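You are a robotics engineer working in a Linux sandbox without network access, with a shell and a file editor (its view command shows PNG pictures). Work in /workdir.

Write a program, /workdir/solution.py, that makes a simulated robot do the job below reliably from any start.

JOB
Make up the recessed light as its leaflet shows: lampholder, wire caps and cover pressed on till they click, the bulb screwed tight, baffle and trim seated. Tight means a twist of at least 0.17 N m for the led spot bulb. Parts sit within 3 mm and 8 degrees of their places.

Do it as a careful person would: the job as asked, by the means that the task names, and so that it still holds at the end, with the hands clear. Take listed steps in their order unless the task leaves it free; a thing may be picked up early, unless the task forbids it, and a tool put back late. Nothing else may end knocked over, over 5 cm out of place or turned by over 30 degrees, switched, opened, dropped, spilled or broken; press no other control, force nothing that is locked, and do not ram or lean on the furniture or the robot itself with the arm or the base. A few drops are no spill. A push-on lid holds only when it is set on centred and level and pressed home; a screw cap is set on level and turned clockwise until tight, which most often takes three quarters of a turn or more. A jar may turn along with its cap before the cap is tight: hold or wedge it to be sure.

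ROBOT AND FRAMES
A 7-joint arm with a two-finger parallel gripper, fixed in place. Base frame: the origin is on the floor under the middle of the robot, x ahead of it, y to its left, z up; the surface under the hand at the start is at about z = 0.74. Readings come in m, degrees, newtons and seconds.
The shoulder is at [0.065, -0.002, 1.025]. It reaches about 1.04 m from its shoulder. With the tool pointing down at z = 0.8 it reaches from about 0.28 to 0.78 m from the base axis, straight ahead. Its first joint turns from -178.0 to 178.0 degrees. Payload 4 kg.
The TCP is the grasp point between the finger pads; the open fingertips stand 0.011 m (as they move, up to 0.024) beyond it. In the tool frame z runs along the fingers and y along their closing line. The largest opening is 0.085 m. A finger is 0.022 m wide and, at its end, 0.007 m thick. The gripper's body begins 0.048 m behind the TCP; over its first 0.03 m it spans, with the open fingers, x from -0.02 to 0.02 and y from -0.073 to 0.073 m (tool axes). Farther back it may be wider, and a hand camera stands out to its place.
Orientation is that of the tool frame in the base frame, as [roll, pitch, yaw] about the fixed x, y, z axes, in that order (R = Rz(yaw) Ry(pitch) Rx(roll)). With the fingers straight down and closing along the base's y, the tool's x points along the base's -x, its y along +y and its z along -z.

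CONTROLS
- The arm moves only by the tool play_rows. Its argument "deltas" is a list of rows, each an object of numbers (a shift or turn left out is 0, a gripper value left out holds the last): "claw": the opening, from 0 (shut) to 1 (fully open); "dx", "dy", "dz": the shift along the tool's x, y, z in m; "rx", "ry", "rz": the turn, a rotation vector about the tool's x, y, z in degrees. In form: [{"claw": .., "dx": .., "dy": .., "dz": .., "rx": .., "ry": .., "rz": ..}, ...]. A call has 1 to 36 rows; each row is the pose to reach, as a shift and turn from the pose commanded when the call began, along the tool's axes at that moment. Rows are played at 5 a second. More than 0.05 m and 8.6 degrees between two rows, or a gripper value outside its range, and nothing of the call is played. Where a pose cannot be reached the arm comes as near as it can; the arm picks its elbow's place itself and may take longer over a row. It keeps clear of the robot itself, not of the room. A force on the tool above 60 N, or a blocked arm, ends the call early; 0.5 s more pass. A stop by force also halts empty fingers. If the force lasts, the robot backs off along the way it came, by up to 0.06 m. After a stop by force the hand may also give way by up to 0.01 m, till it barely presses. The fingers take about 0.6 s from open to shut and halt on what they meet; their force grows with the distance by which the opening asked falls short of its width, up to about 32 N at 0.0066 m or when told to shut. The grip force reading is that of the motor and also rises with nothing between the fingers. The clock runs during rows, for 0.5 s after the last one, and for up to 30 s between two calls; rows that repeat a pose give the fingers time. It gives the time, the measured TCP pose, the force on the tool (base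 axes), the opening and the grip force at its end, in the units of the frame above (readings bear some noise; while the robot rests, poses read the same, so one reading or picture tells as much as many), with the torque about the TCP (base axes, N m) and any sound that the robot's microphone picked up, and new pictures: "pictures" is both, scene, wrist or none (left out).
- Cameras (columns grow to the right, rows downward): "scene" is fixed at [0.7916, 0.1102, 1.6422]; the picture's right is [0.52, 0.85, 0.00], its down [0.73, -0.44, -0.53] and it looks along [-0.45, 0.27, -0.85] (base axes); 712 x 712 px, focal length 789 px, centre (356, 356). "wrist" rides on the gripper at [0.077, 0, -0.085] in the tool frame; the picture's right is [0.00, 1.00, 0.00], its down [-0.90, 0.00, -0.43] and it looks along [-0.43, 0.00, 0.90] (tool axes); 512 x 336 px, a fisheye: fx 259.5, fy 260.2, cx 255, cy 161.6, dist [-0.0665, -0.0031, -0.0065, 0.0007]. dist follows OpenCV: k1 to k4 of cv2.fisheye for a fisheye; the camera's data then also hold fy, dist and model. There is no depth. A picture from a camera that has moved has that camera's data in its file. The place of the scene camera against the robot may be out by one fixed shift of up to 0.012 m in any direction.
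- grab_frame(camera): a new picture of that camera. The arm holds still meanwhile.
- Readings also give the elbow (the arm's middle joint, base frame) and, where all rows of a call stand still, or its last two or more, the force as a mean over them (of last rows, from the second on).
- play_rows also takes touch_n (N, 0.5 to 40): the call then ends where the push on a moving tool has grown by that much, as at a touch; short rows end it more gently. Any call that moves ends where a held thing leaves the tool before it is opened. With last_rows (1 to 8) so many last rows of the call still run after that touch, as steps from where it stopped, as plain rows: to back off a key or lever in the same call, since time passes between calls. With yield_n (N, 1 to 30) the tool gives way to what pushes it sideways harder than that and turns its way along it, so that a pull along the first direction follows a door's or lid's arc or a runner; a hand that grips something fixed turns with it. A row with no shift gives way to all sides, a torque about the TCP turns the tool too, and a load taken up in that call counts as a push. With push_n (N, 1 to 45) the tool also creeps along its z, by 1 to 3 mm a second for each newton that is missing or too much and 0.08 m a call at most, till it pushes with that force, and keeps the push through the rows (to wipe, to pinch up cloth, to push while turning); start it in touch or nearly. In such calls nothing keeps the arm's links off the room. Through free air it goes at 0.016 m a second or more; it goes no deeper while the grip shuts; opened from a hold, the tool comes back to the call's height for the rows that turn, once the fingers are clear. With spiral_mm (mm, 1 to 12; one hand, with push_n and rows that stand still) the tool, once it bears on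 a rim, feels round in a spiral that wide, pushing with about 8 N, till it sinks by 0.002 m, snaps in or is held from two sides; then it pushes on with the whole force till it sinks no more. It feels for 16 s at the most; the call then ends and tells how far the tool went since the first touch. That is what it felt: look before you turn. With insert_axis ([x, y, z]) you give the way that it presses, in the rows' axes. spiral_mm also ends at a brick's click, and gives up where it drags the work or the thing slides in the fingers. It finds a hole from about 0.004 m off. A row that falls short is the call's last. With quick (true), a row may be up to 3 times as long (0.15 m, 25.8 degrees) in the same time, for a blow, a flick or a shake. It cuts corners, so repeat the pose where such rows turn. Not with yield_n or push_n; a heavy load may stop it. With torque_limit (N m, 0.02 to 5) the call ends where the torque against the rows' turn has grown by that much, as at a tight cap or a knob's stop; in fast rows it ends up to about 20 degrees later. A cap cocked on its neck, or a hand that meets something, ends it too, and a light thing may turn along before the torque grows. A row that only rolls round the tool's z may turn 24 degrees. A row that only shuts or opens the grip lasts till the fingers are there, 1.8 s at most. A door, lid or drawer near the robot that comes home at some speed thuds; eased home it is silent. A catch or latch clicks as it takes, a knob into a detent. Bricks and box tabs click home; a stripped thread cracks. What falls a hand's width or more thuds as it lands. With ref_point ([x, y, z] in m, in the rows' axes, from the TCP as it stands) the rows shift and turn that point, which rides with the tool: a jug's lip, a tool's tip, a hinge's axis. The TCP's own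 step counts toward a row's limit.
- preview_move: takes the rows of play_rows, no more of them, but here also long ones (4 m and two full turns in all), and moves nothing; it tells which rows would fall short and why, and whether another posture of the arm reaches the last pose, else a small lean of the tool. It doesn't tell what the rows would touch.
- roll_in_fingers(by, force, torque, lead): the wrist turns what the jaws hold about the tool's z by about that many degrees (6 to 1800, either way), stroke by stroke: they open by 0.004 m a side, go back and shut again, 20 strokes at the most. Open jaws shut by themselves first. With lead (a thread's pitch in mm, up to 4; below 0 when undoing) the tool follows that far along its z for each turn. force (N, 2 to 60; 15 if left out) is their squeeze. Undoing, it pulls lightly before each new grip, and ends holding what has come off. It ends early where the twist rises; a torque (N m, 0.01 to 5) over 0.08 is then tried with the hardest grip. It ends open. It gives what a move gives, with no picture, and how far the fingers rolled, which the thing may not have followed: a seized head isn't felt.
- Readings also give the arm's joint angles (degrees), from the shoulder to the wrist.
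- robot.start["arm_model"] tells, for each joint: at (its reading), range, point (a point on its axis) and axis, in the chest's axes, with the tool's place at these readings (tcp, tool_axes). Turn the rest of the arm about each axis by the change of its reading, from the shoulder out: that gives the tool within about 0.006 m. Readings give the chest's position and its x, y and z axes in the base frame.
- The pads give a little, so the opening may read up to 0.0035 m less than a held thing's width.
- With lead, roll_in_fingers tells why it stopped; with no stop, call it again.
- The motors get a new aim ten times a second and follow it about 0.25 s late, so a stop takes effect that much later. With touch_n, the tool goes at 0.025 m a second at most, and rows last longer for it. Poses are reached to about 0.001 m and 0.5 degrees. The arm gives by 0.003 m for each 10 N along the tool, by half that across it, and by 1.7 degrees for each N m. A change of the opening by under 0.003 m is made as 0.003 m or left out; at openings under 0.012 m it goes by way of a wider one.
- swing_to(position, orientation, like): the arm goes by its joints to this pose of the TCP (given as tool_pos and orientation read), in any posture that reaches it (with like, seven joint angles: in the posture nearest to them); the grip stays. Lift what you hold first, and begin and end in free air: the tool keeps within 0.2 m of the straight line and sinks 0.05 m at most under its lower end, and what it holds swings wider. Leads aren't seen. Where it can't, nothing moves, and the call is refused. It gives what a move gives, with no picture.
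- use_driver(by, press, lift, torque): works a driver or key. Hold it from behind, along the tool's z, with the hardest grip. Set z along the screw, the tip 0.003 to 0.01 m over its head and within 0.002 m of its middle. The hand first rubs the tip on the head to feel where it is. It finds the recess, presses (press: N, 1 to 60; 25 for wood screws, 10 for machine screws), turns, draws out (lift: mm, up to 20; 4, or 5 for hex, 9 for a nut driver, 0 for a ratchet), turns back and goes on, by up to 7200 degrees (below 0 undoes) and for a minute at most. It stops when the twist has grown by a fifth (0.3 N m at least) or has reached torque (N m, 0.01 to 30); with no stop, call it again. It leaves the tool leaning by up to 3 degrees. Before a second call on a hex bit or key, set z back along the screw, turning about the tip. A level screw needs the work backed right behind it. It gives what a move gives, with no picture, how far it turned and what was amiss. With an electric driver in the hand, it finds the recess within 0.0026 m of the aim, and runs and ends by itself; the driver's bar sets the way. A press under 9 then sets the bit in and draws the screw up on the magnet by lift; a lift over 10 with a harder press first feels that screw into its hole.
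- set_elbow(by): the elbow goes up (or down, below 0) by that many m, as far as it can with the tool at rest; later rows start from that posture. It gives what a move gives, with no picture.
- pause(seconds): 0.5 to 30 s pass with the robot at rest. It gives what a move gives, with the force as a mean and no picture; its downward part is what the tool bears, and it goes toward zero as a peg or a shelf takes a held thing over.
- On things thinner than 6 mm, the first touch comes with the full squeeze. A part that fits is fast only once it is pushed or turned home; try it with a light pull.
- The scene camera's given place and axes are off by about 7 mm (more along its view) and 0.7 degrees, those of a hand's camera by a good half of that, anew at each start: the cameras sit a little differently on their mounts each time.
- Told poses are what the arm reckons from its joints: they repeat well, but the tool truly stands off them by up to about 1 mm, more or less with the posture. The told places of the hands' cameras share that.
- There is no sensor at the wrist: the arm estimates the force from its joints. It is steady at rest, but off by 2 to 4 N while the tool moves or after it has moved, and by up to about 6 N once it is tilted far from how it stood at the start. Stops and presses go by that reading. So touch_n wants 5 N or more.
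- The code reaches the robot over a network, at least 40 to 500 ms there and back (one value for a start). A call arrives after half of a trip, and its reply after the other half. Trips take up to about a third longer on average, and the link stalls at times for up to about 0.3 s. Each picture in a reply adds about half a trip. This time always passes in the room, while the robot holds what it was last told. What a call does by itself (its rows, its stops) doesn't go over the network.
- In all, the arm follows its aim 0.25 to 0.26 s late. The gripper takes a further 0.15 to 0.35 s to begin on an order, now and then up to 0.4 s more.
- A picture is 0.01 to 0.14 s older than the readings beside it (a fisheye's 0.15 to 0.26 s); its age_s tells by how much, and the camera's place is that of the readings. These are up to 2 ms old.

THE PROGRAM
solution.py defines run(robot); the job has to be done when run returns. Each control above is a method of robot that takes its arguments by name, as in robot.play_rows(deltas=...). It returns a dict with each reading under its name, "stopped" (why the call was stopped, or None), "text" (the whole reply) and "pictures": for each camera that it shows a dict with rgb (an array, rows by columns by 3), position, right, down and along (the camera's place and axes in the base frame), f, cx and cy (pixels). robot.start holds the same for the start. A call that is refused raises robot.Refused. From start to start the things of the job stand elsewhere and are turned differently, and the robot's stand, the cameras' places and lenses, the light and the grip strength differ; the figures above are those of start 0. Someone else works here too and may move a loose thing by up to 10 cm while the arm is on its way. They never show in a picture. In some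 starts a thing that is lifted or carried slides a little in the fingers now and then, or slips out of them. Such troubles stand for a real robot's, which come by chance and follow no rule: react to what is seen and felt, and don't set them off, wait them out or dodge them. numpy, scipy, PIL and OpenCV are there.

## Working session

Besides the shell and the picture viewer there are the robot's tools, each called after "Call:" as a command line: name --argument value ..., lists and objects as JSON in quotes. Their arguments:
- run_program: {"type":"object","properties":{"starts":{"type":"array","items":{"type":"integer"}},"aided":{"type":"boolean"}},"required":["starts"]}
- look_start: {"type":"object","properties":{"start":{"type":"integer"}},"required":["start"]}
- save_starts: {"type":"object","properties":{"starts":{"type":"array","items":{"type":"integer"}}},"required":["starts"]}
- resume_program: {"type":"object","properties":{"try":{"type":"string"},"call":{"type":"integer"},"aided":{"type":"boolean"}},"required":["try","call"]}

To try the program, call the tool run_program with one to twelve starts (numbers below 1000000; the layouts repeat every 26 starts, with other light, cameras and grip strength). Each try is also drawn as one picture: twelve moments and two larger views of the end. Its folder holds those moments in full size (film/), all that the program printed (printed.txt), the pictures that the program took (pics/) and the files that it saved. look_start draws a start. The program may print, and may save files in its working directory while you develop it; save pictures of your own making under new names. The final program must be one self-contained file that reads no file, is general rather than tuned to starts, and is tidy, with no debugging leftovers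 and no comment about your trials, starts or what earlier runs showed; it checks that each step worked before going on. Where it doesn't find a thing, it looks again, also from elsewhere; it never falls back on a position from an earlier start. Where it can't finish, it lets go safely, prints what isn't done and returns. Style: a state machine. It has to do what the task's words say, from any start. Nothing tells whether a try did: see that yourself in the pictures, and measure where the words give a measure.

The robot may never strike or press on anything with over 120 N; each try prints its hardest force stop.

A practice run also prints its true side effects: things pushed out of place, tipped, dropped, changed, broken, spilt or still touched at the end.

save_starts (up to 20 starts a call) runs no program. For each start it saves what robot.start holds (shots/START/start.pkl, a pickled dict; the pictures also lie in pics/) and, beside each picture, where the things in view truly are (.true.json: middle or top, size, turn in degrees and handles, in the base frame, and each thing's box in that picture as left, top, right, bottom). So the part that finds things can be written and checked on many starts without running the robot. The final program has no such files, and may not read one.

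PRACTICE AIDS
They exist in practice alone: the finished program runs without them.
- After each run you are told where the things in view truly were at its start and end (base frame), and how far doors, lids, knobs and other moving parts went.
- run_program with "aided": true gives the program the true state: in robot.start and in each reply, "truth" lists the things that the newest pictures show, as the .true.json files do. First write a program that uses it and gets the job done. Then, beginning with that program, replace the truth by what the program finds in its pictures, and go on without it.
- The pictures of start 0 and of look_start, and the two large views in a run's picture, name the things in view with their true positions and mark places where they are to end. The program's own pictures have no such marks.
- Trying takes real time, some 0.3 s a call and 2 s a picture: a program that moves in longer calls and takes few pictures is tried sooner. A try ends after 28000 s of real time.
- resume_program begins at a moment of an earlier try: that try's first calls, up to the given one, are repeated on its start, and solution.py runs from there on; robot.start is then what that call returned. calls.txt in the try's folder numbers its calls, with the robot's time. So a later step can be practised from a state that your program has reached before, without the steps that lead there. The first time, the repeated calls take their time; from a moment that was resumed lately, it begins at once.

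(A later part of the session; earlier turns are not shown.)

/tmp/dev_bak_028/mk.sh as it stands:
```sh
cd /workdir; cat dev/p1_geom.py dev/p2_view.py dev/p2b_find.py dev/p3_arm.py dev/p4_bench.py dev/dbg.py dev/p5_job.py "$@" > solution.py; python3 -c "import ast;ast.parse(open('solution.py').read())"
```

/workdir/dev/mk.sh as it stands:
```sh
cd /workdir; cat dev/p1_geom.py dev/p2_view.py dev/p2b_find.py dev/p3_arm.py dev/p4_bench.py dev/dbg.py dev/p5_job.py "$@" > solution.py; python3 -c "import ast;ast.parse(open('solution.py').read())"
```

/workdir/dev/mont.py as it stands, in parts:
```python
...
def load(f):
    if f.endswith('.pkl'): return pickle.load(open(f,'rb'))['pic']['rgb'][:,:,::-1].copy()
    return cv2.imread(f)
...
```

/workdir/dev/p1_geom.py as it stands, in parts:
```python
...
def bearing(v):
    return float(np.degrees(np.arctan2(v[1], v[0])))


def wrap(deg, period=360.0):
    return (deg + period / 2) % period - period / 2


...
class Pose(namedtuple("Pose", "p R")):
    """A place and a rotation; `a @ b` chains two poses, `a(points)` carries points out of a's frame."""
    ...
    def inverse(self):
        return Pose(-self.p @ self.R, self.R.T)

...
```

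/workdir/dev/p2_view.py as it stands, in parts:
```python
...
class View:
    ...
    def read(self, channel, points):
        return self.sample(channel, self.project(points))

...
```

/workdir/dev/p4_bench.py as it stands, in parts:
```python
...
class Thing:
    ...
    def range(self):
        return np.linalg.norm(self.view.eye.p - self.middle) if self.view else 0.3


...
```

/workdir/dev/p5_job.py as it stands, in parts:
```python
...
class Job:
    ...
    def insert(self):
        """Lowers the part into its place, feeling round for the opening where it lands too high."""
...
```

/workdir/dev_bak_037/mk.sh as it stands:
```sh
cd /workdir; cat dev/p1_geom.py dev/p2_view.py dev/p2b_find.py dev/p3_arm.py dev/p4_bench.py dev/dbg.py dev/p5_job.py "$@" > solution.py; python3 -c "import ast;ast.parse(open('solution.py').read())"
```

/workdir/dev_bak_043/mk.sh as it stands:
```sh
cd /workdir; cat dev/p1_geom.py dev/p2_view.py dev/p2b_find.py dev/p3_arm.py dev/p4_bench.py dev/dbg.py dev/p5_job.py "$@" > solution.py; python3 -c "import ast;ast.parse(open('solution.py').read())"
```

```bash
cd /workdir; cat > /tmp/t.py <<'E'
import sys; sys.path.insert(0,'/workdir/dev')
from lib import *
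R=[]
for run in sorted(glob.glob('/workdir/runs/045*')+glob.glob('/workdir/runs/037*')):
    got={}
    for f in sorted(glob.glob(run+'/v*_baffle_*.pkl')+glob.glob(run+'/v*_cover_carry.pkl')+glob.glob(run+'/v*_trim_*.pkl')):
        d=pickle.load(open(f,'rb')); H=Pose(*d['H']); Hi=H.inverse()
        for t in d['truth'] or []:
            c=Hi(np.array(t['centre']))
            if 'cover' in t['name'] and 'cover' not in f: got['cover']=c; got['yaw']=wrap(t['yaw']-bearing(H.R[:,0]),90)
            if 'bulb' in t['name']: got['bulb']=c
            if 'cap' in t['name']: got['cap%d'%round(c[1]/0.033)]=c
    if 'cover' in got and 'bulb' in got:
        sp=open(run+'/log.txt').read().split('==== cover insert')[1].split('## landed')[1].split()[0]
        print(run[-12:],'bulb',(got['bulb'][:2]*1000).round(1),'cover',(got['cover'][:2]*1000).round(1),'d %.1f'%(np.linalg.norm((got['cover']-got['bulb'])[:2])*1000),'yaw %.1f'%got['yaw'],[ (got[k][:2]*1000).round(1).tolist() for k in ('cap-1','cap0','cap1') if k in got],sp)
E
python3 /tmp/t.py; grep -h -B3 "passed its limit" runs/028_start3[4]/log.txt runs/028_start40/log.txt runs/033_start[23][10]/log.txt | sed 's/| torque[^|]*//; s/| q:[^|]*//' | cut -c1-240
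```

```text
037_start102 bulb [-0.1  0.3] cover [117.3   0.4] d 117.4 yaw 0.1 [[117.4, -32.1], [117.3, 0.4], [117.3, 33.0]] 8.0006
037_start103 bulb [0.6 0.2] cover [118.    0.2] d 117.4 yaw -0.0 [[118.7, -33.0], [118.0, 0.2], [118.7, 33.5]] 0.8003
037_start104 bulb [ 0.4 -1.9] cover [118.4  -1.9] d 118.0 yaw 0.0 [[118.4, -34.9], [118.4, -1.9], [118.3, 31.1]] 9.1621
037_start105 bulb [ 0.8 -0.3] cover [118.2  -0.2] d 117.4 yaw 0.0 [[118.9, -33.5], [118.2, -0.2], [118.2, 32.3]] 1.2437
037_start106 bulb [ 0.8 -1.1] cover [118.2  -1.2] d 117.4 yaw -0.1 [[118.1, -33.7], [118.2, -1.2], [118.2, 31.3]] 2.3525
037_start107 bulb [ 0.4 -0.8] cover [118.5  -0.3] d 118.1 yaw 0.9 [[117.7, -33.6], [118.5, -0.3], [118.5, 32.2]] 7.9647
037_start108 bulb [-0.9 -1.4] cover [117.2  -0.8] d 118.1 yaw -0.0 [[117.2, -33.3], [117.2, -0.8], [117.2, 31.8]] 0.8014
037_start109 bulb [-0.1  0.3] cover [118.7   0.3] d 118.8 yaw -0.0 [[118.0, -33.0], [118.7, 0.3], [118.7, 32.8]] 0.7015
037_start111 bulb [-0.3  0.4] cover [117.7   0.4] d 118.0 yaw 0.0 [[117.7, -32.6], [117.7, 0.4], [117.7, 33.4]] 0.9129
045_start162 bulb [-0.7 -1.1] cover [117.3  -0.8] d 118.0 yaw 0.2 [[117.4, -33.8], [117.3, -0.8], [117.2, 32.2]] 1.0994
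045_start167 bulb [-0.7  0.3] cover [118.1   0.1] d 118.8 yaw -0.1 [[117.4, -33.1], [118.1, 0.1], [118.1, 32.7]] 0.9032
045_start168 bulb [-0.   0.1] cover [118.8   0.5] d 118.8 yaw 0.2 [[118.2, -32.8], [118.8, 0.5], [118.0, 33.7]] 0.9996
045_start169 bulb [0.3 1. ] cover [117.7   0.9] d 117.4 yaw -0.1 [[118.4, -32.4], [117.7, 0.9], [117.7, 33.4]] 0.9000
045_start170 bulb [-0.8  0.2] cover [116.6   0.5] d 117.4 yaw 0.2 [[117.4, -32.8], [116.6, 0.5], [117.2, 33.7]] 0.9439
045_start171 bulb [ 0.1 -0.4] cover [118.1  -0.4] d 118.0 yaw 0.0 [[118.1, -0.4], [118.1, 32.6]] 1.3003
045_start172 bulb [ 0.1 -0.8] cover [118.2  -0.2] d 118.1 yaw -0.1 [[118.2, -32.7], [118.2, -0.2], [118.3, 32.3]] 0.9005
045_start173 bulb [-0.6 -1.2] cover [116.8  -0.9] d 117.4 yaw 0.2 [[117.6, -34.1], [116.8, -0.9], [117.4, 32.3]] 8.5000
045_start174 bulb [-0.1 -0.1] cover [117.3  -0.1] d 117.4 yaw -0.0 [[117.9, -33.4], [117.3, -0.1], [118.0, 33.1]] 0.9008
045_start175 bulb [ 0.2 -0.1] cover [117.5  -0.1] d 117.4 yaw 0.0 [[118.3, -33.3], [117.5, -0.1], [118.2, 33.2]] 8.2938
045_start176 bulb [0.7 0.5] cover [118.1   0.6] d 117.4 yaw 0.0 [[118.1, -31.9], [118.1, 0.6], [118.8, 33.8]] 8.3482
045_start179 bulb [0.1 0.7] cover [118.1   0.6] d 118.0 yaw -0.1 [[118.1, -32.4], [118.1, 0.6], [118.2, 33.6]] 0.9000
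## way None 0
t: 137.1 | p: [0.3024 0.4927 0.9354] | o: [-179.7 64.0 -89.8] | force: [1.6 -1.3 0.7] | width: 0.0497 
## refused [  40.7031   35.412     0.      130.2528 -124.504    56.7527  -12.9553]
t: 139.6 | p: [0.2744 0.4465 0.8353] | o: [177.3 53.2 -82.4] | force: [-1.1 0.4 3.9] | width: 0.0429 | stops so far: 1 the hardest at 92 N | stopped: the force on the tool passed its limit at 92 N (the readings are from after the stop)
## !! FAULT a swing was stopped: the force on the tool passed its limit at 92 N (the readings are from after the stop); the commanded pose is now the measured one
--
## proud 0.9000 0
t: 677.0 | p: [0.5299 0.3485 0.8236] | o: [-179.4 0.1 -44.9] | force: [-2.9 -3.1 19.4] | width: 0.0 
## pressed 20 0
t: 678.3 | p: [0.531 0.3487 0.8234] | o: [-179.5 -0.2 -45.0] | force: [-0.6 -1.9 1.6] | width: 0.0 | heard: snap | stops so far: 1 the hardest at 60 N | stopped in row 3: the force on the tool passed its limit at 60 N (the readings are from
```

```bash
cd /workdir; grep -h "fingers rolled\|twist" runs/045_start16[27]/log.txt runs/045_start17[1]/log.txt | sed 's/| o:[^|]*//; s/| q:[^|]*//' | cut -c1-330; grep -h "heard" runs/04[45]*/log.txt | grep -o "heard: [^|]*" | sort | uniq -c; grep -h -A8 "twist" runs/045*/log.txt | grep "## proud" | tr '\n' ' '
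```

```text
t: 267.6 | p: [0.4708 0.3896 0.8538] | force: [-1.5 -1.5 -2.5] | torque: [0.32 -0.15 -0.09] | width: 0.0736 | fingers rolled: 1030.0 | strokes: 6
t: 291.8 | p: [0.471 0.3899 0.8544] | force: [1.4 -1.0 -1.3] | torque: [0.14 0.2 -0.13] | width: 0.0732 | fingers rolled: 31.0 | strokes: 2 | stopped: the twist at the wrist rose to the torque asked for
t: 215.1 | p: [0.4104 0.4655 0.8517] | force: [-1.0 -1.5 1.1] | torque: [0.33 -0.38 0.03] | width: 0.0736 | fingers rolled: 980.0 | strokes: 6
t: 241.2 | p: [0.4103 0.4667 0.851] | force: [-1.0 -1.5 1.0] | torque: [0.29 -0.17 -0.13] | width: 0.0733 | fingers rolled: 92.0 | strokes: 3 | stopped: the twist at the wrist rose to the torque asked for
t: 253.1 | p: [0.4102 0.4667 0.8513] | force: [0.3 -2.4 0.3] | torque: [0.26 -0.23 -0.04] | width: 0.0733 | fingers rolled: 1.0 | strokes: 2 | stopped: the twist at the wrist rose to the torque asked for
t: 236.0 | p: [0.5707 -0.1109 0.8541] | force: [0.3 -2.5 -0.2] | torque: [0.44 0.07 0.12] | width: 0.0733 | fingers rolled: 890.0 | strokes: 6
t: 273.6 | p: [0.5698 -0.1101 0.8528] | force: [-0.7 -0.6 -0.9] | torque: [0.17 -0.03 0.06] | width: 0.0733 | fingers rolled: 181.0 | strokes: 4 | stopped: the twist at the wrist rose to the torque asked for
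t: 286.2 | p: [0.5698 -0.11 0.8532] | force: [1.1 -3.3 0.2] | torque: [0.55 0.05 -0.08] | width: 0.0733 | fingers rolled: 1.0 | strokes: 2 | stopped: the twist at the wrist rose to the torque asked for
     70 heard: snap
      3 heard: thud
      2 heard: thud thud
## proud 0.3000 0 ## proud -0.4000 0 ## proud -1.1000 0 ## proud -0.7000 0 ## proud -0.9000 0 ## proud -0.6000 0 ## proud -0.8000 0 ## proud -0.9000 0 ## proud -0.3000 0 ## proud 0.1000 0 ## proud -0.4000 0 ## proud -0.5000 0 
```

```bash
cd /workdir; grep -n "roll_in" runs/045_start162/calls.txt; cat > solution.py <<'E'
import numpy as np
def yaw(robot):
    r = robot.grab_frame(camera="wrist")
    return [(t["yaw"], t["centre"][2]) for t in r.get("truth") or [] if "bulb" in t["name"] or "lampholder" in t["name"]]
def run(robot):
    print("start", robot.start["torque"], yaw(robot))
    r = robot.play_rows(deltas=[{"claw": 0.0}] + [{}] * 3)
    print("shut", r["torque"], r["grip_width"], r["grip_force"], r["orientation"])
    for k in range(14):
        r = robot.play_rows(deltas=[{"rz": 0.6 if k < 8 else 1.5}] * 4)
        print(k, r["torque"][2], r["orientation"][2], r["stopped"], yaw(robot) if k % 3 == 1 else "", "crack" in r["text"])
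    robot.play_rows(deltas=[{"claw": 0.85}])
    for t in (0.35, 0.5, 0.7, 1.0, 1.4):
        r = robot.roll_in_fingers(by=200, force=20, torque=t, lead=3.6)
        print(t, r["fingers rolled"], r["stopped"], [l for l in r["text"].split("\n") if "heard" in l], yaw(robot))
E
```

```text
82:82 267.6 s roll_in_fingers
83:83 291.8 s roll_in_fingers
```

Call:
resume_program --try "045_start162" --call 83 --aided true

```text
start 162: the program ran to its end; ended at 387 s after 32 calls; force stops 0; side effects: none; picture: runs/046_start162/film.png
truly, at the start (base frame, m): light baffle middle [0.32, 0.488, 0.758], turned 178.0 degrees; light trim ring middle [0.554, 0.627, 0.749], turned -166.0 degrees; porcelain lampholder middle [0.569, 0.266, 0.759], turned -13.0 degrees; led spot bulb middle [0.284, 0.029, 0.76], turned 85.0 degrees; push-on wire cap middle [0.404, 0.204, 0.747], turned 41.0 degrees; push-on wire cap middle [0.283, 0.346, 0.747], turned -7.0 degrees; push-on wire cap middle [0.561, 0.371, 0.747], turned -59.0 degrees; splice cover middle [0.501, 0.094, 0.745], turned -28.0 degrees
truly, at the end (base frame, m): light baffle middle [0.32, 0.488, 0.758], turned 178.0 degrees; light trim ring middle [0.554, 0.627, 0.749], turned -166.0 degrees; porcelain lampholder middle [0.47, 0.39, 0.781], turned 1.0 degrees; led spot bulb middle [0.47, 0.39, 0.812], turned -145.0 degrees; push-on wire cap middle [0.283, 0.346, 0.747], turned -7.0 degrees; push-on wire cap middle [0.561, 0.371, 0.747], turned -59.0 degrees; splice cover middle [0.501, 0.094, 0.745], turned -28.0 degrees; recessed light leaflet middle [0.771, 0.413, 0.873], turned -93.0 degrees
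start [0.14, 0.2, -0.13] [(1.0, 0.781), (-143.0, 0.812)]
shut [0.15, 0.19, -0.12] 0.0496 40.0 [-180.0, 0.2, 51.4]
0 0.07 51.2 None  False
1 0.13 50.7 None [(1.0, 0.781), (-144.0, 0.812)] False
2 0.17 50.2 None  False
3 0.14 49.6 None  False
4 0.16 48.8 None [(1.0, 0.781), (-145.0, 0.812)] False
5 0.15 48.3 None  False
6 0.2 47.8 None  False
7 0.17 47.2 None [(1.0, 0.781), (-147.0, 0.812)] False
8 0.27 45.6 None  False
9 0.57 44.6 None  False
10 0.88 43.6 None [(1.0, 0.781), (-149.0, 0.812)] False
11 1.02 42.4 None  False
12 1.16 41.1 None  False
13 1.36 40.0 None [(1.0, 0.781), (-149.0, 0.812)] False
0.35 1.0 the twist at the wrist rose to the torque asked for [] [(1.0, 0.781), (-148.0, 0.812)]
0.5 2.0 the twist at the wrist rose to the torque asked for [] [(1.0, 0.781), (-147.0, 0.812)]
0.7 2.0 the twist at the wrist rose to the torque asked for [] [(1.0, 0.781), (-147.0, 0.812)]
1.0 2.0 the twist at the wrist rose to the torque asked for [] [(1.0, 0.781), (-148.0, 0.812)]
1.4 10.0 the twist at the wrist rose to the torque asked for [] [(1.0, 0.781), (-145.0, 0.812)]
```

```bash
cd /workdir; sh dev/mk.sh
```

```text
(no output)
```

```bash
cd /workdir; cat > solution.py <<'E'
import numpy as np
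def yaw(robot):
    r = robot.grab_frame(camera="wrist")
    return [t["yaw"] for t in r.get("truth") or [] if "bulb" in t["name"]]
def steps(robot, tag, by, n):
    out = [robot.play_rows(deltas=[{"rz": by}] * 4) for k in range(n)]
    print(tag, [r["torque"][2] for r in out], out[-1]["orientation"][2], yaw(robot))
def run(robot):
    steps(robot, "free cw", 0.8, 5)
    steps(robot, "free ccw", -0.8, 5)
    robot.play_rows(deltas=[{"claw": 0.0}] + [{}] * 3)
    steps(robot, "held ccw", -0.8, 8)
    steps(robot, "held ccw", -5, 4)
    steps(robot, "held cw", 4, 5)
    steps(robot, "held cw", 1, 10)
    robot.play_rows(deltas=[{"claw": 0.85}])
    print(yaw(robot))
    for t in (0.4, 0.4):
        r = robot.roll_in_fingers(by=200, force=20, torque=t, lead=3.6)
        print(t, r["fingers rolled"], r["stopped"], yaw(robot))
    robot.play_rows(deltas=[{"claw": 0.0}] + [{}] * 3)
    steps(robot, "held cw", 0.8, 6)
    steps(robot, "held ccw", -0.8, 14)
E
```

```text
(no output)
```

Call:
resume_program --try "045_start162" --call 83 --aided true

```text
start 162: the program ran to its end; ended at 421 s after 73 calls; force stops 0; side effects: cl lamp is still touched; picture: runs/047_start162/film.png
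truly, at the start (base frame, m): light baffle middle [0.32, 0.488, 0.758], turned 178.0 degrees; light trim ring middle [0.554, 0.627, 0.749], turned -166.0 degrees; porcelain lampholder middle [0.569, 0.266, 0.759], turned -13.0 degrees; led spot bulb middle [0.284, 0.029, 0.76], turned 85.0 degrees; push-on wire cap middle [0.404, 0.204, 0.747], turned 41.0 degrees; push-on wire cap middle [0.283, 0.346, 0.747], turned -7.0 degrees; push-on wire cap middle [0.561, 0.371, 0.747], turned -59.0 degrees; splice cover middle [0.501, 0.094, 0.745], turned -28.0 degrees
truly, at the end (base frame, m): light baffle middle [0.32, 0.488, 0.758], turned 178.0 degrees; light trim ring middle [0.554, 0.627, 0.749], turned -166.0 degrees; porcelain lampholder middle [0.47, 0.39, 0.781], turned 1.0 degrees; led spot bulb middle [0.47, 0.39, 0.812], turned -141.0 degrees; push-on wire cap middle [0.283, 0.346, 0.747], turned -7.0 degrees; push-on wire cap middle [0.561, 0.371, 0.747], turned -59.0 degrees; splice cover middle [0.501, 0.094, 0.745], turned -28.0 degrees; recessed light leaflet middle [0.771, 0.413, 0.873], turned -93.0 degrees
free cw [-0.1, -0.11, -0.07, 0.02, -0.01] 47.3 [-143.0]
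free ccw [-0.03, 0.01, -0.01, 0.01, -0.04] 51.1 [-143.0]
held ccw [-0.34, -0.3, -0.3, -0.31, -0.28, -0.31, -0.22, -0.2] 57.3 [-137.0]
held ccw [-0.17, -0.08, -0.05, 0.08] 77.5 [-116.0]
held cw [0.15, 0.07, 0.21, 0.19, 0.3] 58.0 [-136.0]
held cw [0.29, 0.24, 0.35, 0.29, 0.31, 0.24, 0.29, 0.35, 0.34, 0.32] 48.3 [-145.0]
[-145.0]
0.4 2.0 the twist at the wrist rose to the torque asked for [-148.0]
0.4 1.0 the twist at the wrist rose to the torque asked for [-148.0]
held cw [0.39, 0.43, 0.6, 1.2, 1.34, 1.27] 34.0 [-149.0]
held ccw [0.89, 0.59, 0.09, -0.14, -0.25, -0.24, -0.19, -0.21, -0.26, -0.21, -0.2, -0.22, -0.2, -0.24] 42.5 [-141.0]
```

```bash
cd /workdir; sh dev/mk.sh
```

```text
(no output)
```

```bash
cd /workdir; ls; wc -l dev/*.py; cat dev/mk.sh; cat dev/p1_geom.py dev/p2_view.py
```

```text
dev
dev_bak_037
dev_bak_043
pics
runs
shots
solution.py
start0
    37 dev/base.py
    48 dev/dbg.py
    27 dev/ev1.py
    31 dev/ev10.py
    24 dev/ev11.py
    39 dev/ev2.py
    33 dev/ev3.py
    20 dev/ev4.py
     7 dev/ev4b.py
    26 dev/ev5.py
    18 dev/ev6.py
    20 dev/ev7.py
    25 dev/ev8.py
    24 dev/ev9.py
    30 dev/lib.py
    21 dev/loss.py
    15 dev/loss2.py
    37 dev/mc.py
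    57 dev/meas.py
    29 dev/meas3.py
    17 dev/mont.py
   156 dev/p1_geom.py
   307 dev/p2_view.py
   298 dev/p2b_find.py
   324 dev/p3_arm.py
   429 dev/p4_bench.py
   521 dev/p5_job.py
    14 dev/show.py
    24 dev/slides.py
    12 dev/t1.py
    34 dev/way.py
    28 dev/x1.py
    19 dev/x2.py
    37 dev/x3.py
     8 dev/x4.py
    48 dev/x5.py
    37 dev/x6.py
    14 dev/x7.py
    26 dev/x8.py
    14 dev/x9.py
    17 dev/xlib.py
    12 dev/y1.py
  2964 total
cd /workdir; cat dev/p1_geom.py dev/p2_view.py dev/p2b_find.py dev/p3_arm.py dev/p4_bench.py dev/dbg.py dev/p5_job.py "$@" > solution.py; python3 -c "import ast;ast.parse(open('solution.py').read())"
from collections import namedtuple
from functools import lru_cache
from itertools import islice, permutations, product
from operator import attrgetter

import cv2
import numpy as np
from scipy.ndimage import gaussian_filter, gaussian_filter1d
from scipy.sparse import coo_matrix
from scipy.sparse.csgraph import dijkstra
from scipy.spatial import ConvexHull
from scipy.spatial.transform import Rotation

UP = np.array([0.0, 0.0, 1.0])
TABLE = 0.74


# ---------------------------------------------------------------- geometry

def unit(v):
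    v = np.asarray(v, float)
    return v / np.maximum(np.linalg.norm(v, axis=-1, keepdims=True), 1e-12)


def heading(deg):
    a = np.radians(deg)
    return np.stack([np.cos(a), np.sin(a), 0 * a], axis=-1)


def bearing(v):
    return float(np.degrees(np.arctan2(v[1], v[0])))


def wrap(deg, period=360.0):
    return (deg + period / 2) % period - period / 2


def at_height(p, z):
    return np.array([p[0], p[1], z])


def turn(rotvec_deg):
    return Rotation.from_rotvec(np.asarray(rotvec_deg, float), degrees=True).as_matrix()


def angle_between(a, b):
    return float(np.degrees(np.arccos(np.clip(unit(a) @ unit(b), -1, 1))))


def tool_down(yaw, pitch=0.0):
    """Fingers down, camera side toward yaw; pitch > 0 swings the fingers toward the camera side."""
    x = heading(yaw)
    return np.column_stack([x, np.cross(-UP, x), -UP]) @ turn([0, pitch, 0])


class Pose(namedtuple("Pose", "p R")):
    """A place and a rotation; `a @ b` chains two poses, `a(points)` carries points out of a's frame."""

    def __call__(self, points):
        return self.p + np.asarray(points, float) @ self.R.T

    def __matmul__(self, other):
        return Pose(self(other.p), self.R @ other.R)

    def inverse(self):
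        return Pose(-self.p @ self.R, self.R.T)

    def shifted(self, shift):
        return Pose(self.p + shift, self.R)

    def turned(self, R, pivot):
        return Pose(pivot + R @ (self.p - pivot), R @ self.R)

    def apart(self, other):
        """Distance in m and angle in degrees."""
        return np.linalg.norm(self.p - other.p), np.degrees(Rotation.from_matrix(self.R.T @ other.R).magnitude())

    @property
    def axis(self):
        return self.R[:, 2]


def level(p, yaw=0.0):
    return Pose(np.asarray(p, float), turn(UP * yaw))


class Kinematics:
    """The arm's joint chain, for choosing poses and postures that it can hold."""

    def __init__(self, start):
        model = start["arm_model"]
        chest, axes = np.array(start["chest position"]), np.array(start["chest axes"]).T
        self.rest = np.array(model["at"])
        self.range = np.array(model["range"])
        self.points = chest + np.array(model["point"]) @ axes.T
        self.axes = unit(np.array(model["axis"]) @ axes.T)
        self.tcp = chest + axes @ np.array(model["tcp"])
        self.tool = axes @ np.array(model["tool_axes"]).T
        self.foot = at_height(self.points[0], 0.0)

    def forward(self, q):
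        """Tool poses, joint points and joint axes for a batch of postures."""
        R = np.tile(np.eye(3), (len(q), 1, 1))
        t = np.zeros((len(q), 3))
        points, axes = [], []
        for j, (point, axis) in enumerate(zip(self.points, self.axes)):
            points.append(R @ point + t)
            axes.append(R @ axis)
            a = np.radians(q[:, j] - self.rest[j])[:, None, None]
            K = np.cross(np.eye(3), axis)
            R = R @ (np.eye(3) + np.sin(a) * K + (1 - np.cos(a)) * (K @ K))
            t = points[-1] - R @ point
        return R @ self.tcp + t, R @ self.tool, np.stack(points, 1), np.stack(axes, 1)

    def descend(self, q, p, R, steps, elbow_up):
        """Damped least squares from the postures q; gives the postures and whether they arrive."""
        q = q.copy()
        for step in range(steps + 1):
            tcp, tool, points, axes = self.forward(q)
            twist = Rotation.from_matrix(R @ tool.transpose(0, 2, 1)).as_rotvec()
            error = np.hstack([p - tcp, 0.3 * twist])
            if step == steps:
                return q, np.linalg.norm(error, axis=1) < 0.002
            J = np.concatenate([np.cross(axes, tcp[:, None] - points), 0.3 * axes], 2).transpose(0, 2, 1)
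            if elbow_up:
                J[:, :, 2] = 0
            Jt = J.transpose(0, 2, 1)
            dq = np.degrees(Jt @ np.linalg.solve(J @ Jt + 2e-4 * np.eye(6), error[..., None]))[..., 0]
            q += dq / np.maximum(1, np.abs(dq).max(1, keepdims=True) / 25)

    def postures(self, p, R):
        """The best elbow-up posture for each pose, and its margin in degrees (below 0: out of reach)."""
        p, R = np.reshape(p, (-1, 3)), np.reshape(R, (-1, 3, 3))
        wrist = p - 0.31 * R[:, :, 2] - self.foot
        reach, rise = np.hypot(wrist[:, 0], wrist[:, 1]), wrist[:, 2] - self.points[1, 2]
        upper, fore = (np.linalg.norm(self.points[k + 2] - self.points[k]) for k in (1, 3))
        span = np.hypot(reach, rise)
        bend = np.arccos(np.clip((span ** 2 - upper ** 2 - fore ** 2) / (2 * upper * fore), -1, 0.99))
        lean = np.arctan2(reach, rise) - np.arctan2(fore * np.sin(bend), upper + fore * np.cos(bend))
        swivel = np.arctan2(wrist[:, 1], wrist[:, 0]) + np.arcsin(np.minimum(0.02 / reach, 1))
        q = np.degrees(np.column_stack([swivel, lean, 0 * lean, bend, np.zeros((len(p), 3))]))
        straight = self.forward(q)[1]
        a, b, c = Rotation.from_matrix(straight.transpose(0, 2, 1) @ R).as_euler("ZYZ", degrees=True).T
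        both = np.vstack([np.column_stack([q[:, :4], -a + flip, sign * -b, -c + flip])
                          for flip, sign in ((0, 1), (180, -1))])
        both, arrived = self.descend(both, np.vstack([p, p]), np.vstack([R, R]), 7, True)
        both = wrap(both)
        margin = np.where(arrived, self.margin(both), -99.0)
        best = np.argmax((np.minimum(margin, 20) + 5 * (both[:, 5] > 0)).reshape(2, -1), axis=0)
        pick = best * len(p) + np.arange(len(p))
        return both[pick], margin[pick]

    def margin(self, q):
        """Degrees left to the nearest joint limit or straight wrist."""
        limits = np.minimum(q - self.range[:, 0], self.range[:, 1] - q).min(1)
        return np.minimum(limits, np.abs(q[:, 5]))


# ---------------------------------------------------------------- the hand

CAMERA_AT = np.array([0.077, 0.0, -0.085])
CAMERA_LEAN = 25.5
FULL_OPEN = 0.085


def fingertip(width):
    """How far the fingertips stand beyond the TCP at an opening."""
    return float(np.interp(width, [0.0, 0.02, 0.038, 0.05, 0.06, 0.07, 0.085],
                           [0.024, 0.0245, 0.0238, 0.0225, 0.0205, 0.0175, 0.011]))


def hand_boxes(width):
    """The gripper as boxes in the tool frame: (low corner, high corner) each."""
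    half, tip = width / 2, fingertip(width)
    outer = np.interp(width, [0.0, 0.05, 0.085], [0.063, 0.069, 0.075])
    middle = (half + 0.027 + outer) / 2
    finger = [((-0.011, half, tip - 0.038), (0.011, half + 0.007, tip)),
              ((-0.008, half + 0.007, tip - 0.042), (0.008, half + 0.013, tip - 0.007)),
              ((-0.016, half, tip - 0.055), (0.016, half + 0.027, tip - 0.040)),
              ((-0.020, max(half - 0.015, 0), tip - 0.072), (0.020, middle + 0.004, tip - 0.055)),
              ((-0.020, 0.0, -0.098), (0.020, outer, tip - 0.072))]
    mirrored = [((lo[0], -hi[1], lo[2]), (hi[0], -lo[1], hi[2])) for lo, hi in finger]
    body = [((-0.038, -0.038, -0.27), (0.038, 0.038, -0.103)),
            ((-0.057, -0.018, -0.125), (-0.03, 0.018, -0.083)),
            ((0.064, -0.014, -0.122), (0.099, 0.014, -0.088)),
            ((0.03, -0.047, -0.172), (0.082, 0.047, -0.14))]
    return np.array(finger + mirrored + body)


# ---------------------------------------------------------------- pictures

class View:
    """One picture of the hand camera. `mount` is the turn and shift that corrects its told pose."""

    def __init__(self, picture, tool, width, mount):
        self.rgb = picture["rgb"].astype(np.float32)
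        u, _, vt = np.linalg.svd(np.column_stack([picture[k] for k in ("right", "down", "along")]))
        self.told = Pose(np.array(picture["position"]), u @ vt)
        self.focal = np.array([picture["f"], picture["fy"]])
        self.centre = np.array([picture["cx"], picture["cy"]])
        self.dist = np.array(picture["dist"])
        self.tool, self.width = tool, width
        self.remount(mount)
        self.table = self.table_colour()
        red, green, blue = cv2.split(self.rgb / self.table)
        self.channels = {"red": red, "blue": blue, "light": (red + green + blue) / 3, "warm": red - blue,
                         "orange": red - (green + blue) / 2, "yellow": green - blue}

    def remount(self, mount):
        self.eye = self.told @ Pose(mount[3:], turn(mount[:3]))

    def table_colour(self):
        """The bare wood's colour in this picture, which all colours are compared with."""
        pixels = np.mgrid[4:self.rgb.shape[1]:6, 4:self.rgb.shape[0]:6].reshape(2, -1).T
        colours = self.rgb[pixels[:, 1], pixels[:, 0]] + 1
        red, green, blue = colours.T
        wood = (red > 1.08 * blue) & (red < 2.1 * blue) & (red < 1.45 * green) & (red > 80)
        if wood.sum() < 50:
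            return np.array([190, 160, 130], np.float32)
        wood &= green >= np.percentile(green[wood], 40)
        return np.median(colours[wood], axis=0)

    def bend(self, theta):
        return theta * np.polyval([*self.dist[::-1], 1.0], theta ** 2)

    def project(self, points):
        c = (points - self.eye.p) @ self.eye.R
        r = np.maximum(np.hypot(c[..., 0], c[..., 1]), 1e-9)
        theta = np.minimum(np.arctan2(r, c[..., 2]), 1.3)
        return c[..., :2] * (self.bend(theta) / r)[..., None] * self.focal + self.centre

    def sample(self, channel, pixels):
        pixels = pixels.astype(np.float32)
        flat = pixels.reshape(-1, pixels.shape[-2], 2)
        values = cv2.remap(self.channels[channel], flat, None, cv2.INTER_LINEAR, borderMode=cv2.BORDER_REPLICATE)
        return values.reshape(pixels.shape[:-1])

    def read(self, channel, points):
        return self.sample(channel, self.project(points))

    def shows(self, points, slack=0.003):
        """Which points lie in the picture with no part of the gripper in front of them."""
        pixels = self.project(points)
        height, width = self.rgb.shape[:2]
        seen = ((pixels[..., 1] > 3) & (pixels[..., 1] < height - 12)
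                & (np.linalg.norm(pixels - self.centre, axis=-1) < width / 2 - 10))
        into_tool = self.tool.inverse()
        eye = into_tool(self.eye.p).astype(np.float32)
        ray = (into_tool(points[seen]) - eye + 1e-9).astype(np.float32)
        free = np.ones(len(ray), bool)
        for low, high in hand_boxes(self.width)[:10].astype(np.float32):
            a, b = (low - slack - eye) / ray, (high + slack - eye) / ray
            enter, leave = np.minimum(a, b).max(1), np.maximum(a, b).min(1)
            free &= (enter > leave) | (enter > 1)
        seen[seen] = free
        return seen


def viewpoint(target, distance, yaw, pitch=0.0, aim=12.0):
    """The tool pose that shows a target at a distance, `aim` degrees above the picture's middle."""
    R = tool_down(yaw, pitch)
    a = np.radians(CAMERA_LEAN - aim)
    return Pose(target - R @ (CAMERA_AT + distance * np.array([-np.sin(a), 0, np.cos(a)])), R)


# ---------------------------------------------------------------- shapes and their fit to pictures

def circle(radius, z, n=48):
    return radius * heading(np.arange(n) * 360 / n) + z * UP


def lathe(*profile):
    return np.vstack([circle(radius, z) for radius, z in profile])


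def rectangle(hx, hy, z, x=0.0):
    return np.array([[x - hx, -hy, z], [x + hx, -hy, z], [x + hx, hy, z], [x - hx, hy, z]])


def block(hx, hy, height):
    return np.vstack([rectangle(hx, hy, 0), rectangle(hx, hy, height)])


# The outline of the convex hull of `points`. `inside` is +1 where the channel is higher inside it, 0 if either.
# An edge with `facing` is flat and shows from that side of the shape (+1: its top) only.
# Where it runs into the outline of the points `joins`, it is left out.
Edge = namedtuple("Edge", "points channel inside facing samples joins", defaults=(0, 48, None))


class Shape:
    """A thing's edges, with the origin in the middle of the end that goes down.

    `rings` is what a round thing puts in the way when upright: (radius, top, wall or 0) each."""

    def __init__(self, name, height, edges, hull=None, rings=(), count=1):
        self.name, self.height, self.edges, self.rings, self.count = name, height, edges, rings, count
        self.hull = edges[0].points if hull is None else hull
        self.middle = UP * height / 2
        self.radius = np.linalg.norm(self.hull[:, :2], axis=1).max()


def outline(edge, eye):
    """Evenly spread points of an edge as seen from the eye, and a step along the edge at each."""
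    along = unit(edge.points.mean(0) - eye)
    if edge.facing and along[2] * edge.facing > -0.15:
        return None
    across = unit(np.cross(along, np.eye(3)[np.argmin(np.abs(along))]))
    plane = np.column_stack([across, np.cross(along, across)])

    def flatten(points):
        return ((points - eye) @ plane / np.maximum((points - eye) @ along, 1e-3)[:, None]).astype(np.float32)

    flat = flatten(edge.points)
    order = cv2.convexHull(flat, returnPoints=False)[:, 0]
    order = np.r_[order, order[0]]
    length = np.r_[0, np.cumsum(np.linalg.norm(np.diff(flat[order], axis=0), axis=1))]
    at = (np.arange(edge.samples) + 0.5) / edge.samples * length[-1]
    points, ahead = (np.column_stack([np.interp(s, length, c) for c in edge.points[order].T])
                     for s in (at, at + length[-1] * 1e-3))
    if edge.joins is not None:
        other = cv2.convexHull(flatten(edge.joins))
        free = np.array([cv2.pointPolygonTest(other, tuple(p), True) < -0.004 for p in flatten(points)])
        points, ahead = points[free], ahead[free]
    return (points, ahead - points) if len(points) > 3 else None


Match = namedtuple("Match", "view points pixels normals found")


def match_edges(shape, pose, view, reach, slack):
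    """For each visible point on the shape's edges, the best picture edge within `reach` pixels."""
    parts = []
    steps = np.arange(-reach - 2, reach + 2.01, 0.5)
    for edge in shape.edges:
        seen = outline(edge, pose.inverse()(view.eye.p))
        if seen is None:
            continue
        points, step = seen
        pixels = view.project(pose(points))
        tangent = unit(view.project(pose(points + step)) - pixels)
        normals = tangent[:, ::-1] * (1, -1)
        normals *= np.sign((normals * (pixels - view.project(pose(edge.points.mean(0))))).sum(1))[:, None]
        grid = pixels[:, None] + steps[:, None] * normals[:, None]
        profile = np.mean([view.sample(edge.channel, grid + k * tangent[:, None]) for k in (-1, 0, 1)], axis=0)
        light = view.sample("light", grid).mean(1, keepdims=True)
        slope = -2 * gaussian_filter1d(profile, 1.4, axis=1, order=1) / (light + 0.15)
        slope = slope * edge.inside if edge.inside else np.abs(slope)
        best = 4 + np.argmax((slope * (1 - 0.4 * (steps / reach) ** 2))[:, 4:-4], axis=1)
        rows = np.arange(len(best))
        for _ in range(2):
            best += np.argmax([slope[rows, best + k] for k in (-1, 0, 1)], axis=0) - 1
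        before, peak, after = (slope[rows, best + k] for k in (-1, 0, 1))
        offset = steps[best] + 0.25 * np.clip((before - after) / np.minimum(before - 2 * peak + after, -1e-9), -1, 1)
        found = (peak > 0.025) & (peak >= before) & (peak >= after)
        keep = view.shows(pose(points), slack)
        parts.append([a[keep] for a in (points, pixels + offset[:, None] * normals, normals, found)])
    return Match(view, *(np.concatenate(column) for column in zip(*parts))) if parts else None


def misses(matches, pose):
    """How many pixels each matched picture edge lies off the shape's edge."""
    return np.concatenate([((m.view.project(pose(m.points)) - m.pixels) * m.normals).sum(1) for m in matches])


def solve(residuals, x, weights, scale):
    """A few robust Gauss-Newton steps, with a pull of the unknowns (in units of their spread) to zero."""
    for _ in range(2):
        r = residuals(x)
        J = np.column_stack([(residuals(x + 1e-3 * e) - r) / 1e-3 for e in np.eye(len(x))])
        for _ in range(3):
            w = weights / (1 + (r / scale) ** 2)
            dx = -np.linalg.solve(J.T @ (J * w[:, None]) + np.eye(len(x)), J.T @ (w * r) + x)
            x, r = x + dx, r + J @ dx
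    return x


ON_TABLE = (0.05, 0.05, 0, 0, 0, 60)
LEANING = (0.02, 0.02, 0.01, 15, 15, 15)
Fit = namedtuple("Fit", "pose quality")


def fit(shape, guess, views, spread=ON_TABLE, frame=None, reaches=(6, 3, 2), slack=0.003):
    """Moves a shape onto its edges in the views. `spread`: how far it may shift and turn in `frame`.

    The quality is the share of its visible edge that the pictures bear out."""
    spread = np.array(spread, float)
    pivot, axes = level(guess(shape.middle)) if frame is None else frame
    if shape.rings:
        spread[3:] *= np.abs(guess.axis @ axes) < 0.9
    free = spread > 0

    def moved(x):
        change = np.zeros(6)
        change[free] = x * spread[free]
        return guess.turned(turn(axes @ change[3:]), pivot).shifted(axes @ change[:3])

    x = np.zeros(free.sum())
    for reach in reaches:
        matches = [m for m in (match_edges(shape, moved(x), view, reach, slack) for view in views) if m]
        found = np.concatenate([m.found for m in matches] + [np.zeros(0, bool)])
        if found.sum() < 10:
            return Fit(guess, 0.0)
        x = solve(lambda x: misses(matches, moved(x)), x, found * 1.0, max(0.6, reach / 4))
    tolerance = 0.8 + 0.1 / np.linalg.norm(views[0].eye.p - pivot)
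    borne_out = found & (np.abs(misses(matches, moved(x))) < tolerance)
    return Fit(moved(x), borne_out.sum() / max(len(found), 0.5 * sum(e.samples for e in shape.edges)))


def fit_with_mount(shape, guess, views):
    """Fits a fixed, level shape to several views together with the camera's place on the hand."""
    spread = np.array([0.6, 0.6, 0.6, 0.005, 0.005, 0.005, 0.05, 0.05, 20])

    def moved(x):
        change = x * spread
        for view in views:
            view.remount(change[:6])
        return guess.turned(turn(UP * change[8]), guess.p).shifted([change[6], change[7], 0])

    x = np.zeros(9)
    for reach in (16, 12, 8, 5, 3, 2, 2):
        matches = [m for m in (match_edges(shape, moved(x), view, reach, 0.003) for view in views) if m]
        found = np.concatenate([m.found for m in matches])
        x = solve(lambda x: misses(matches, moved(x)), x, found * 0.5, max(0.6, reach / 4))
    quality = np.mean(found & (np.abs(misses(matches, moved(x))) < 1.0))
    return Fit(moved(x), quality), (x * spread)[:6]


# ---------------------------------------------------------------- the things of the job (m)

# The housing's frame: on the table under the can's middle, x toward the splice box.
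PLATE_TOP, CAN_FLOOR, SEAT_TOP, CAN_TOP, CAN_BORE = 0.019, 0.022, 0.0305, 0.090, 0.063
BOX_AT, BOX_TOP, BOX_HX, BOX_HY = 0.1185, 0.063, 0.025, 0.053
WIRE_PITCH, WIRE_TIP = 0.033, 0.051

HOUSING = Shape("housing", 0.0, [Edge(circle(CAN_BORE, CAN_TOP, 120), "light", -1, 1, 96),
                                 Edge(rectangle(BOX_HX, BOX_HY, BOX_TOP, BOX_AT), "light", -1, 1, 80),
                                 Edge(circle(0.0236, SEAT_TOP), "light", 1, 1, 32)])
STAND = Shape("stand", 0.020, [Edge(block(0.028, 0.028, 0.020), "yellow", 1),
                               Edge(circle(0.0138, 0.020), "red", -1, 1)])
HOLDER = Shape("lampholder", 0.038, [Edge(lathe((0.019, 0), (0.019, 0.038)), "blue", 1),
                                     Edge(circle(0.0134, 0.038), "blue", -1, 1)], rings=[(0.019, 0.038, 0)])
BULB_RISE = 16
BULB_BASE = lathe((0.011, 0), (0.013, 0.002), (0.013, 0.023))
BULB_BODY = lathe((0.013, 0.023), (0.0253, 0.047), (0.0253, 0.064), (0.024, 0.066))
BULB_FACE = Edge(circle(0.021, 0.066), "yellow", 1, 1, 32)
BULB = Shape("bulb", 0.066, [Edge(BULB_BODY, "blue", 1, 0, 64), BULB_FACE],
             np.vstack([BULB_BASE, BULB_BODY]), rings=[(0.0253, 0.066, 0)])
HELD_BULB = Shape("bulb", 0.066, [Edge(BULB_BODY, "light", 0, 0, 64, BULB_BASE),
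                                  Edge(BULB_BASE, "light", 0, 0, 40, BULB_BODY), BULB_FACE], rings=BULB.rings)
CAP = Shape("wire cap", 0.019, [Edge(lathe((0.0064, 0), (0.007, 0.0008), (0.007, 0.0175), (0.006, 0.019)), "orange", 1)],
            rings=[(0.007, 0.019, 0)], count=3)
COVER = Shape("cover", 0.011, [Edge(block(0.058, 0.030, 0.011), "red", -1, 0, 64),
                               Edge(rectangle(0.0083, 0.0185, 0.011), "yellow", 1, 1, 32)],
              np.mgrid[-0.058:0.058:9j, -0.03:0.03:5j, 0:0.011:2j].reshape(3, -1).T)
BAFFLE = Shape("baffle", 0.037, [Edge(lathe((0.035, 0), (0.067, 0.0215), (0.067, 0.0235), (0.063, 0.037)), "red", -1, 0, 72),
                                 Edge(circle(0.0333, 0.001), "red", 1, 1)],
               rings=[(0.067, 0.024, 0.008), (0.063, 0.037, 0.004), (0.06, 0.014, 0.027)])
TRIM = Shape("trim", 0.018, [Edge(lathe((0.0753, 0.0075), (0.0753, 0.0175)), "blue", 1, 0, 72),
                             Edge(circle(0.0524, 0.018), "blue", -1, 1, 56)],
             lathe((0.058, 0), (0.075, 0.0075), (0.075, 0.018)), rings=[(0.075, 0.018, 0.0225)])
# The leaflet's frame: on the table under the middle of its front edge, y toward its back.
LEAFLET_SLOPE = 0.5
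LEAFLET = Shape("leaflet", 0.265, [], np.array([[x, z * LEAFLET_SLOPE, z] for x in (-0.21, 0.21) for z in (0, 0.265)]))
```

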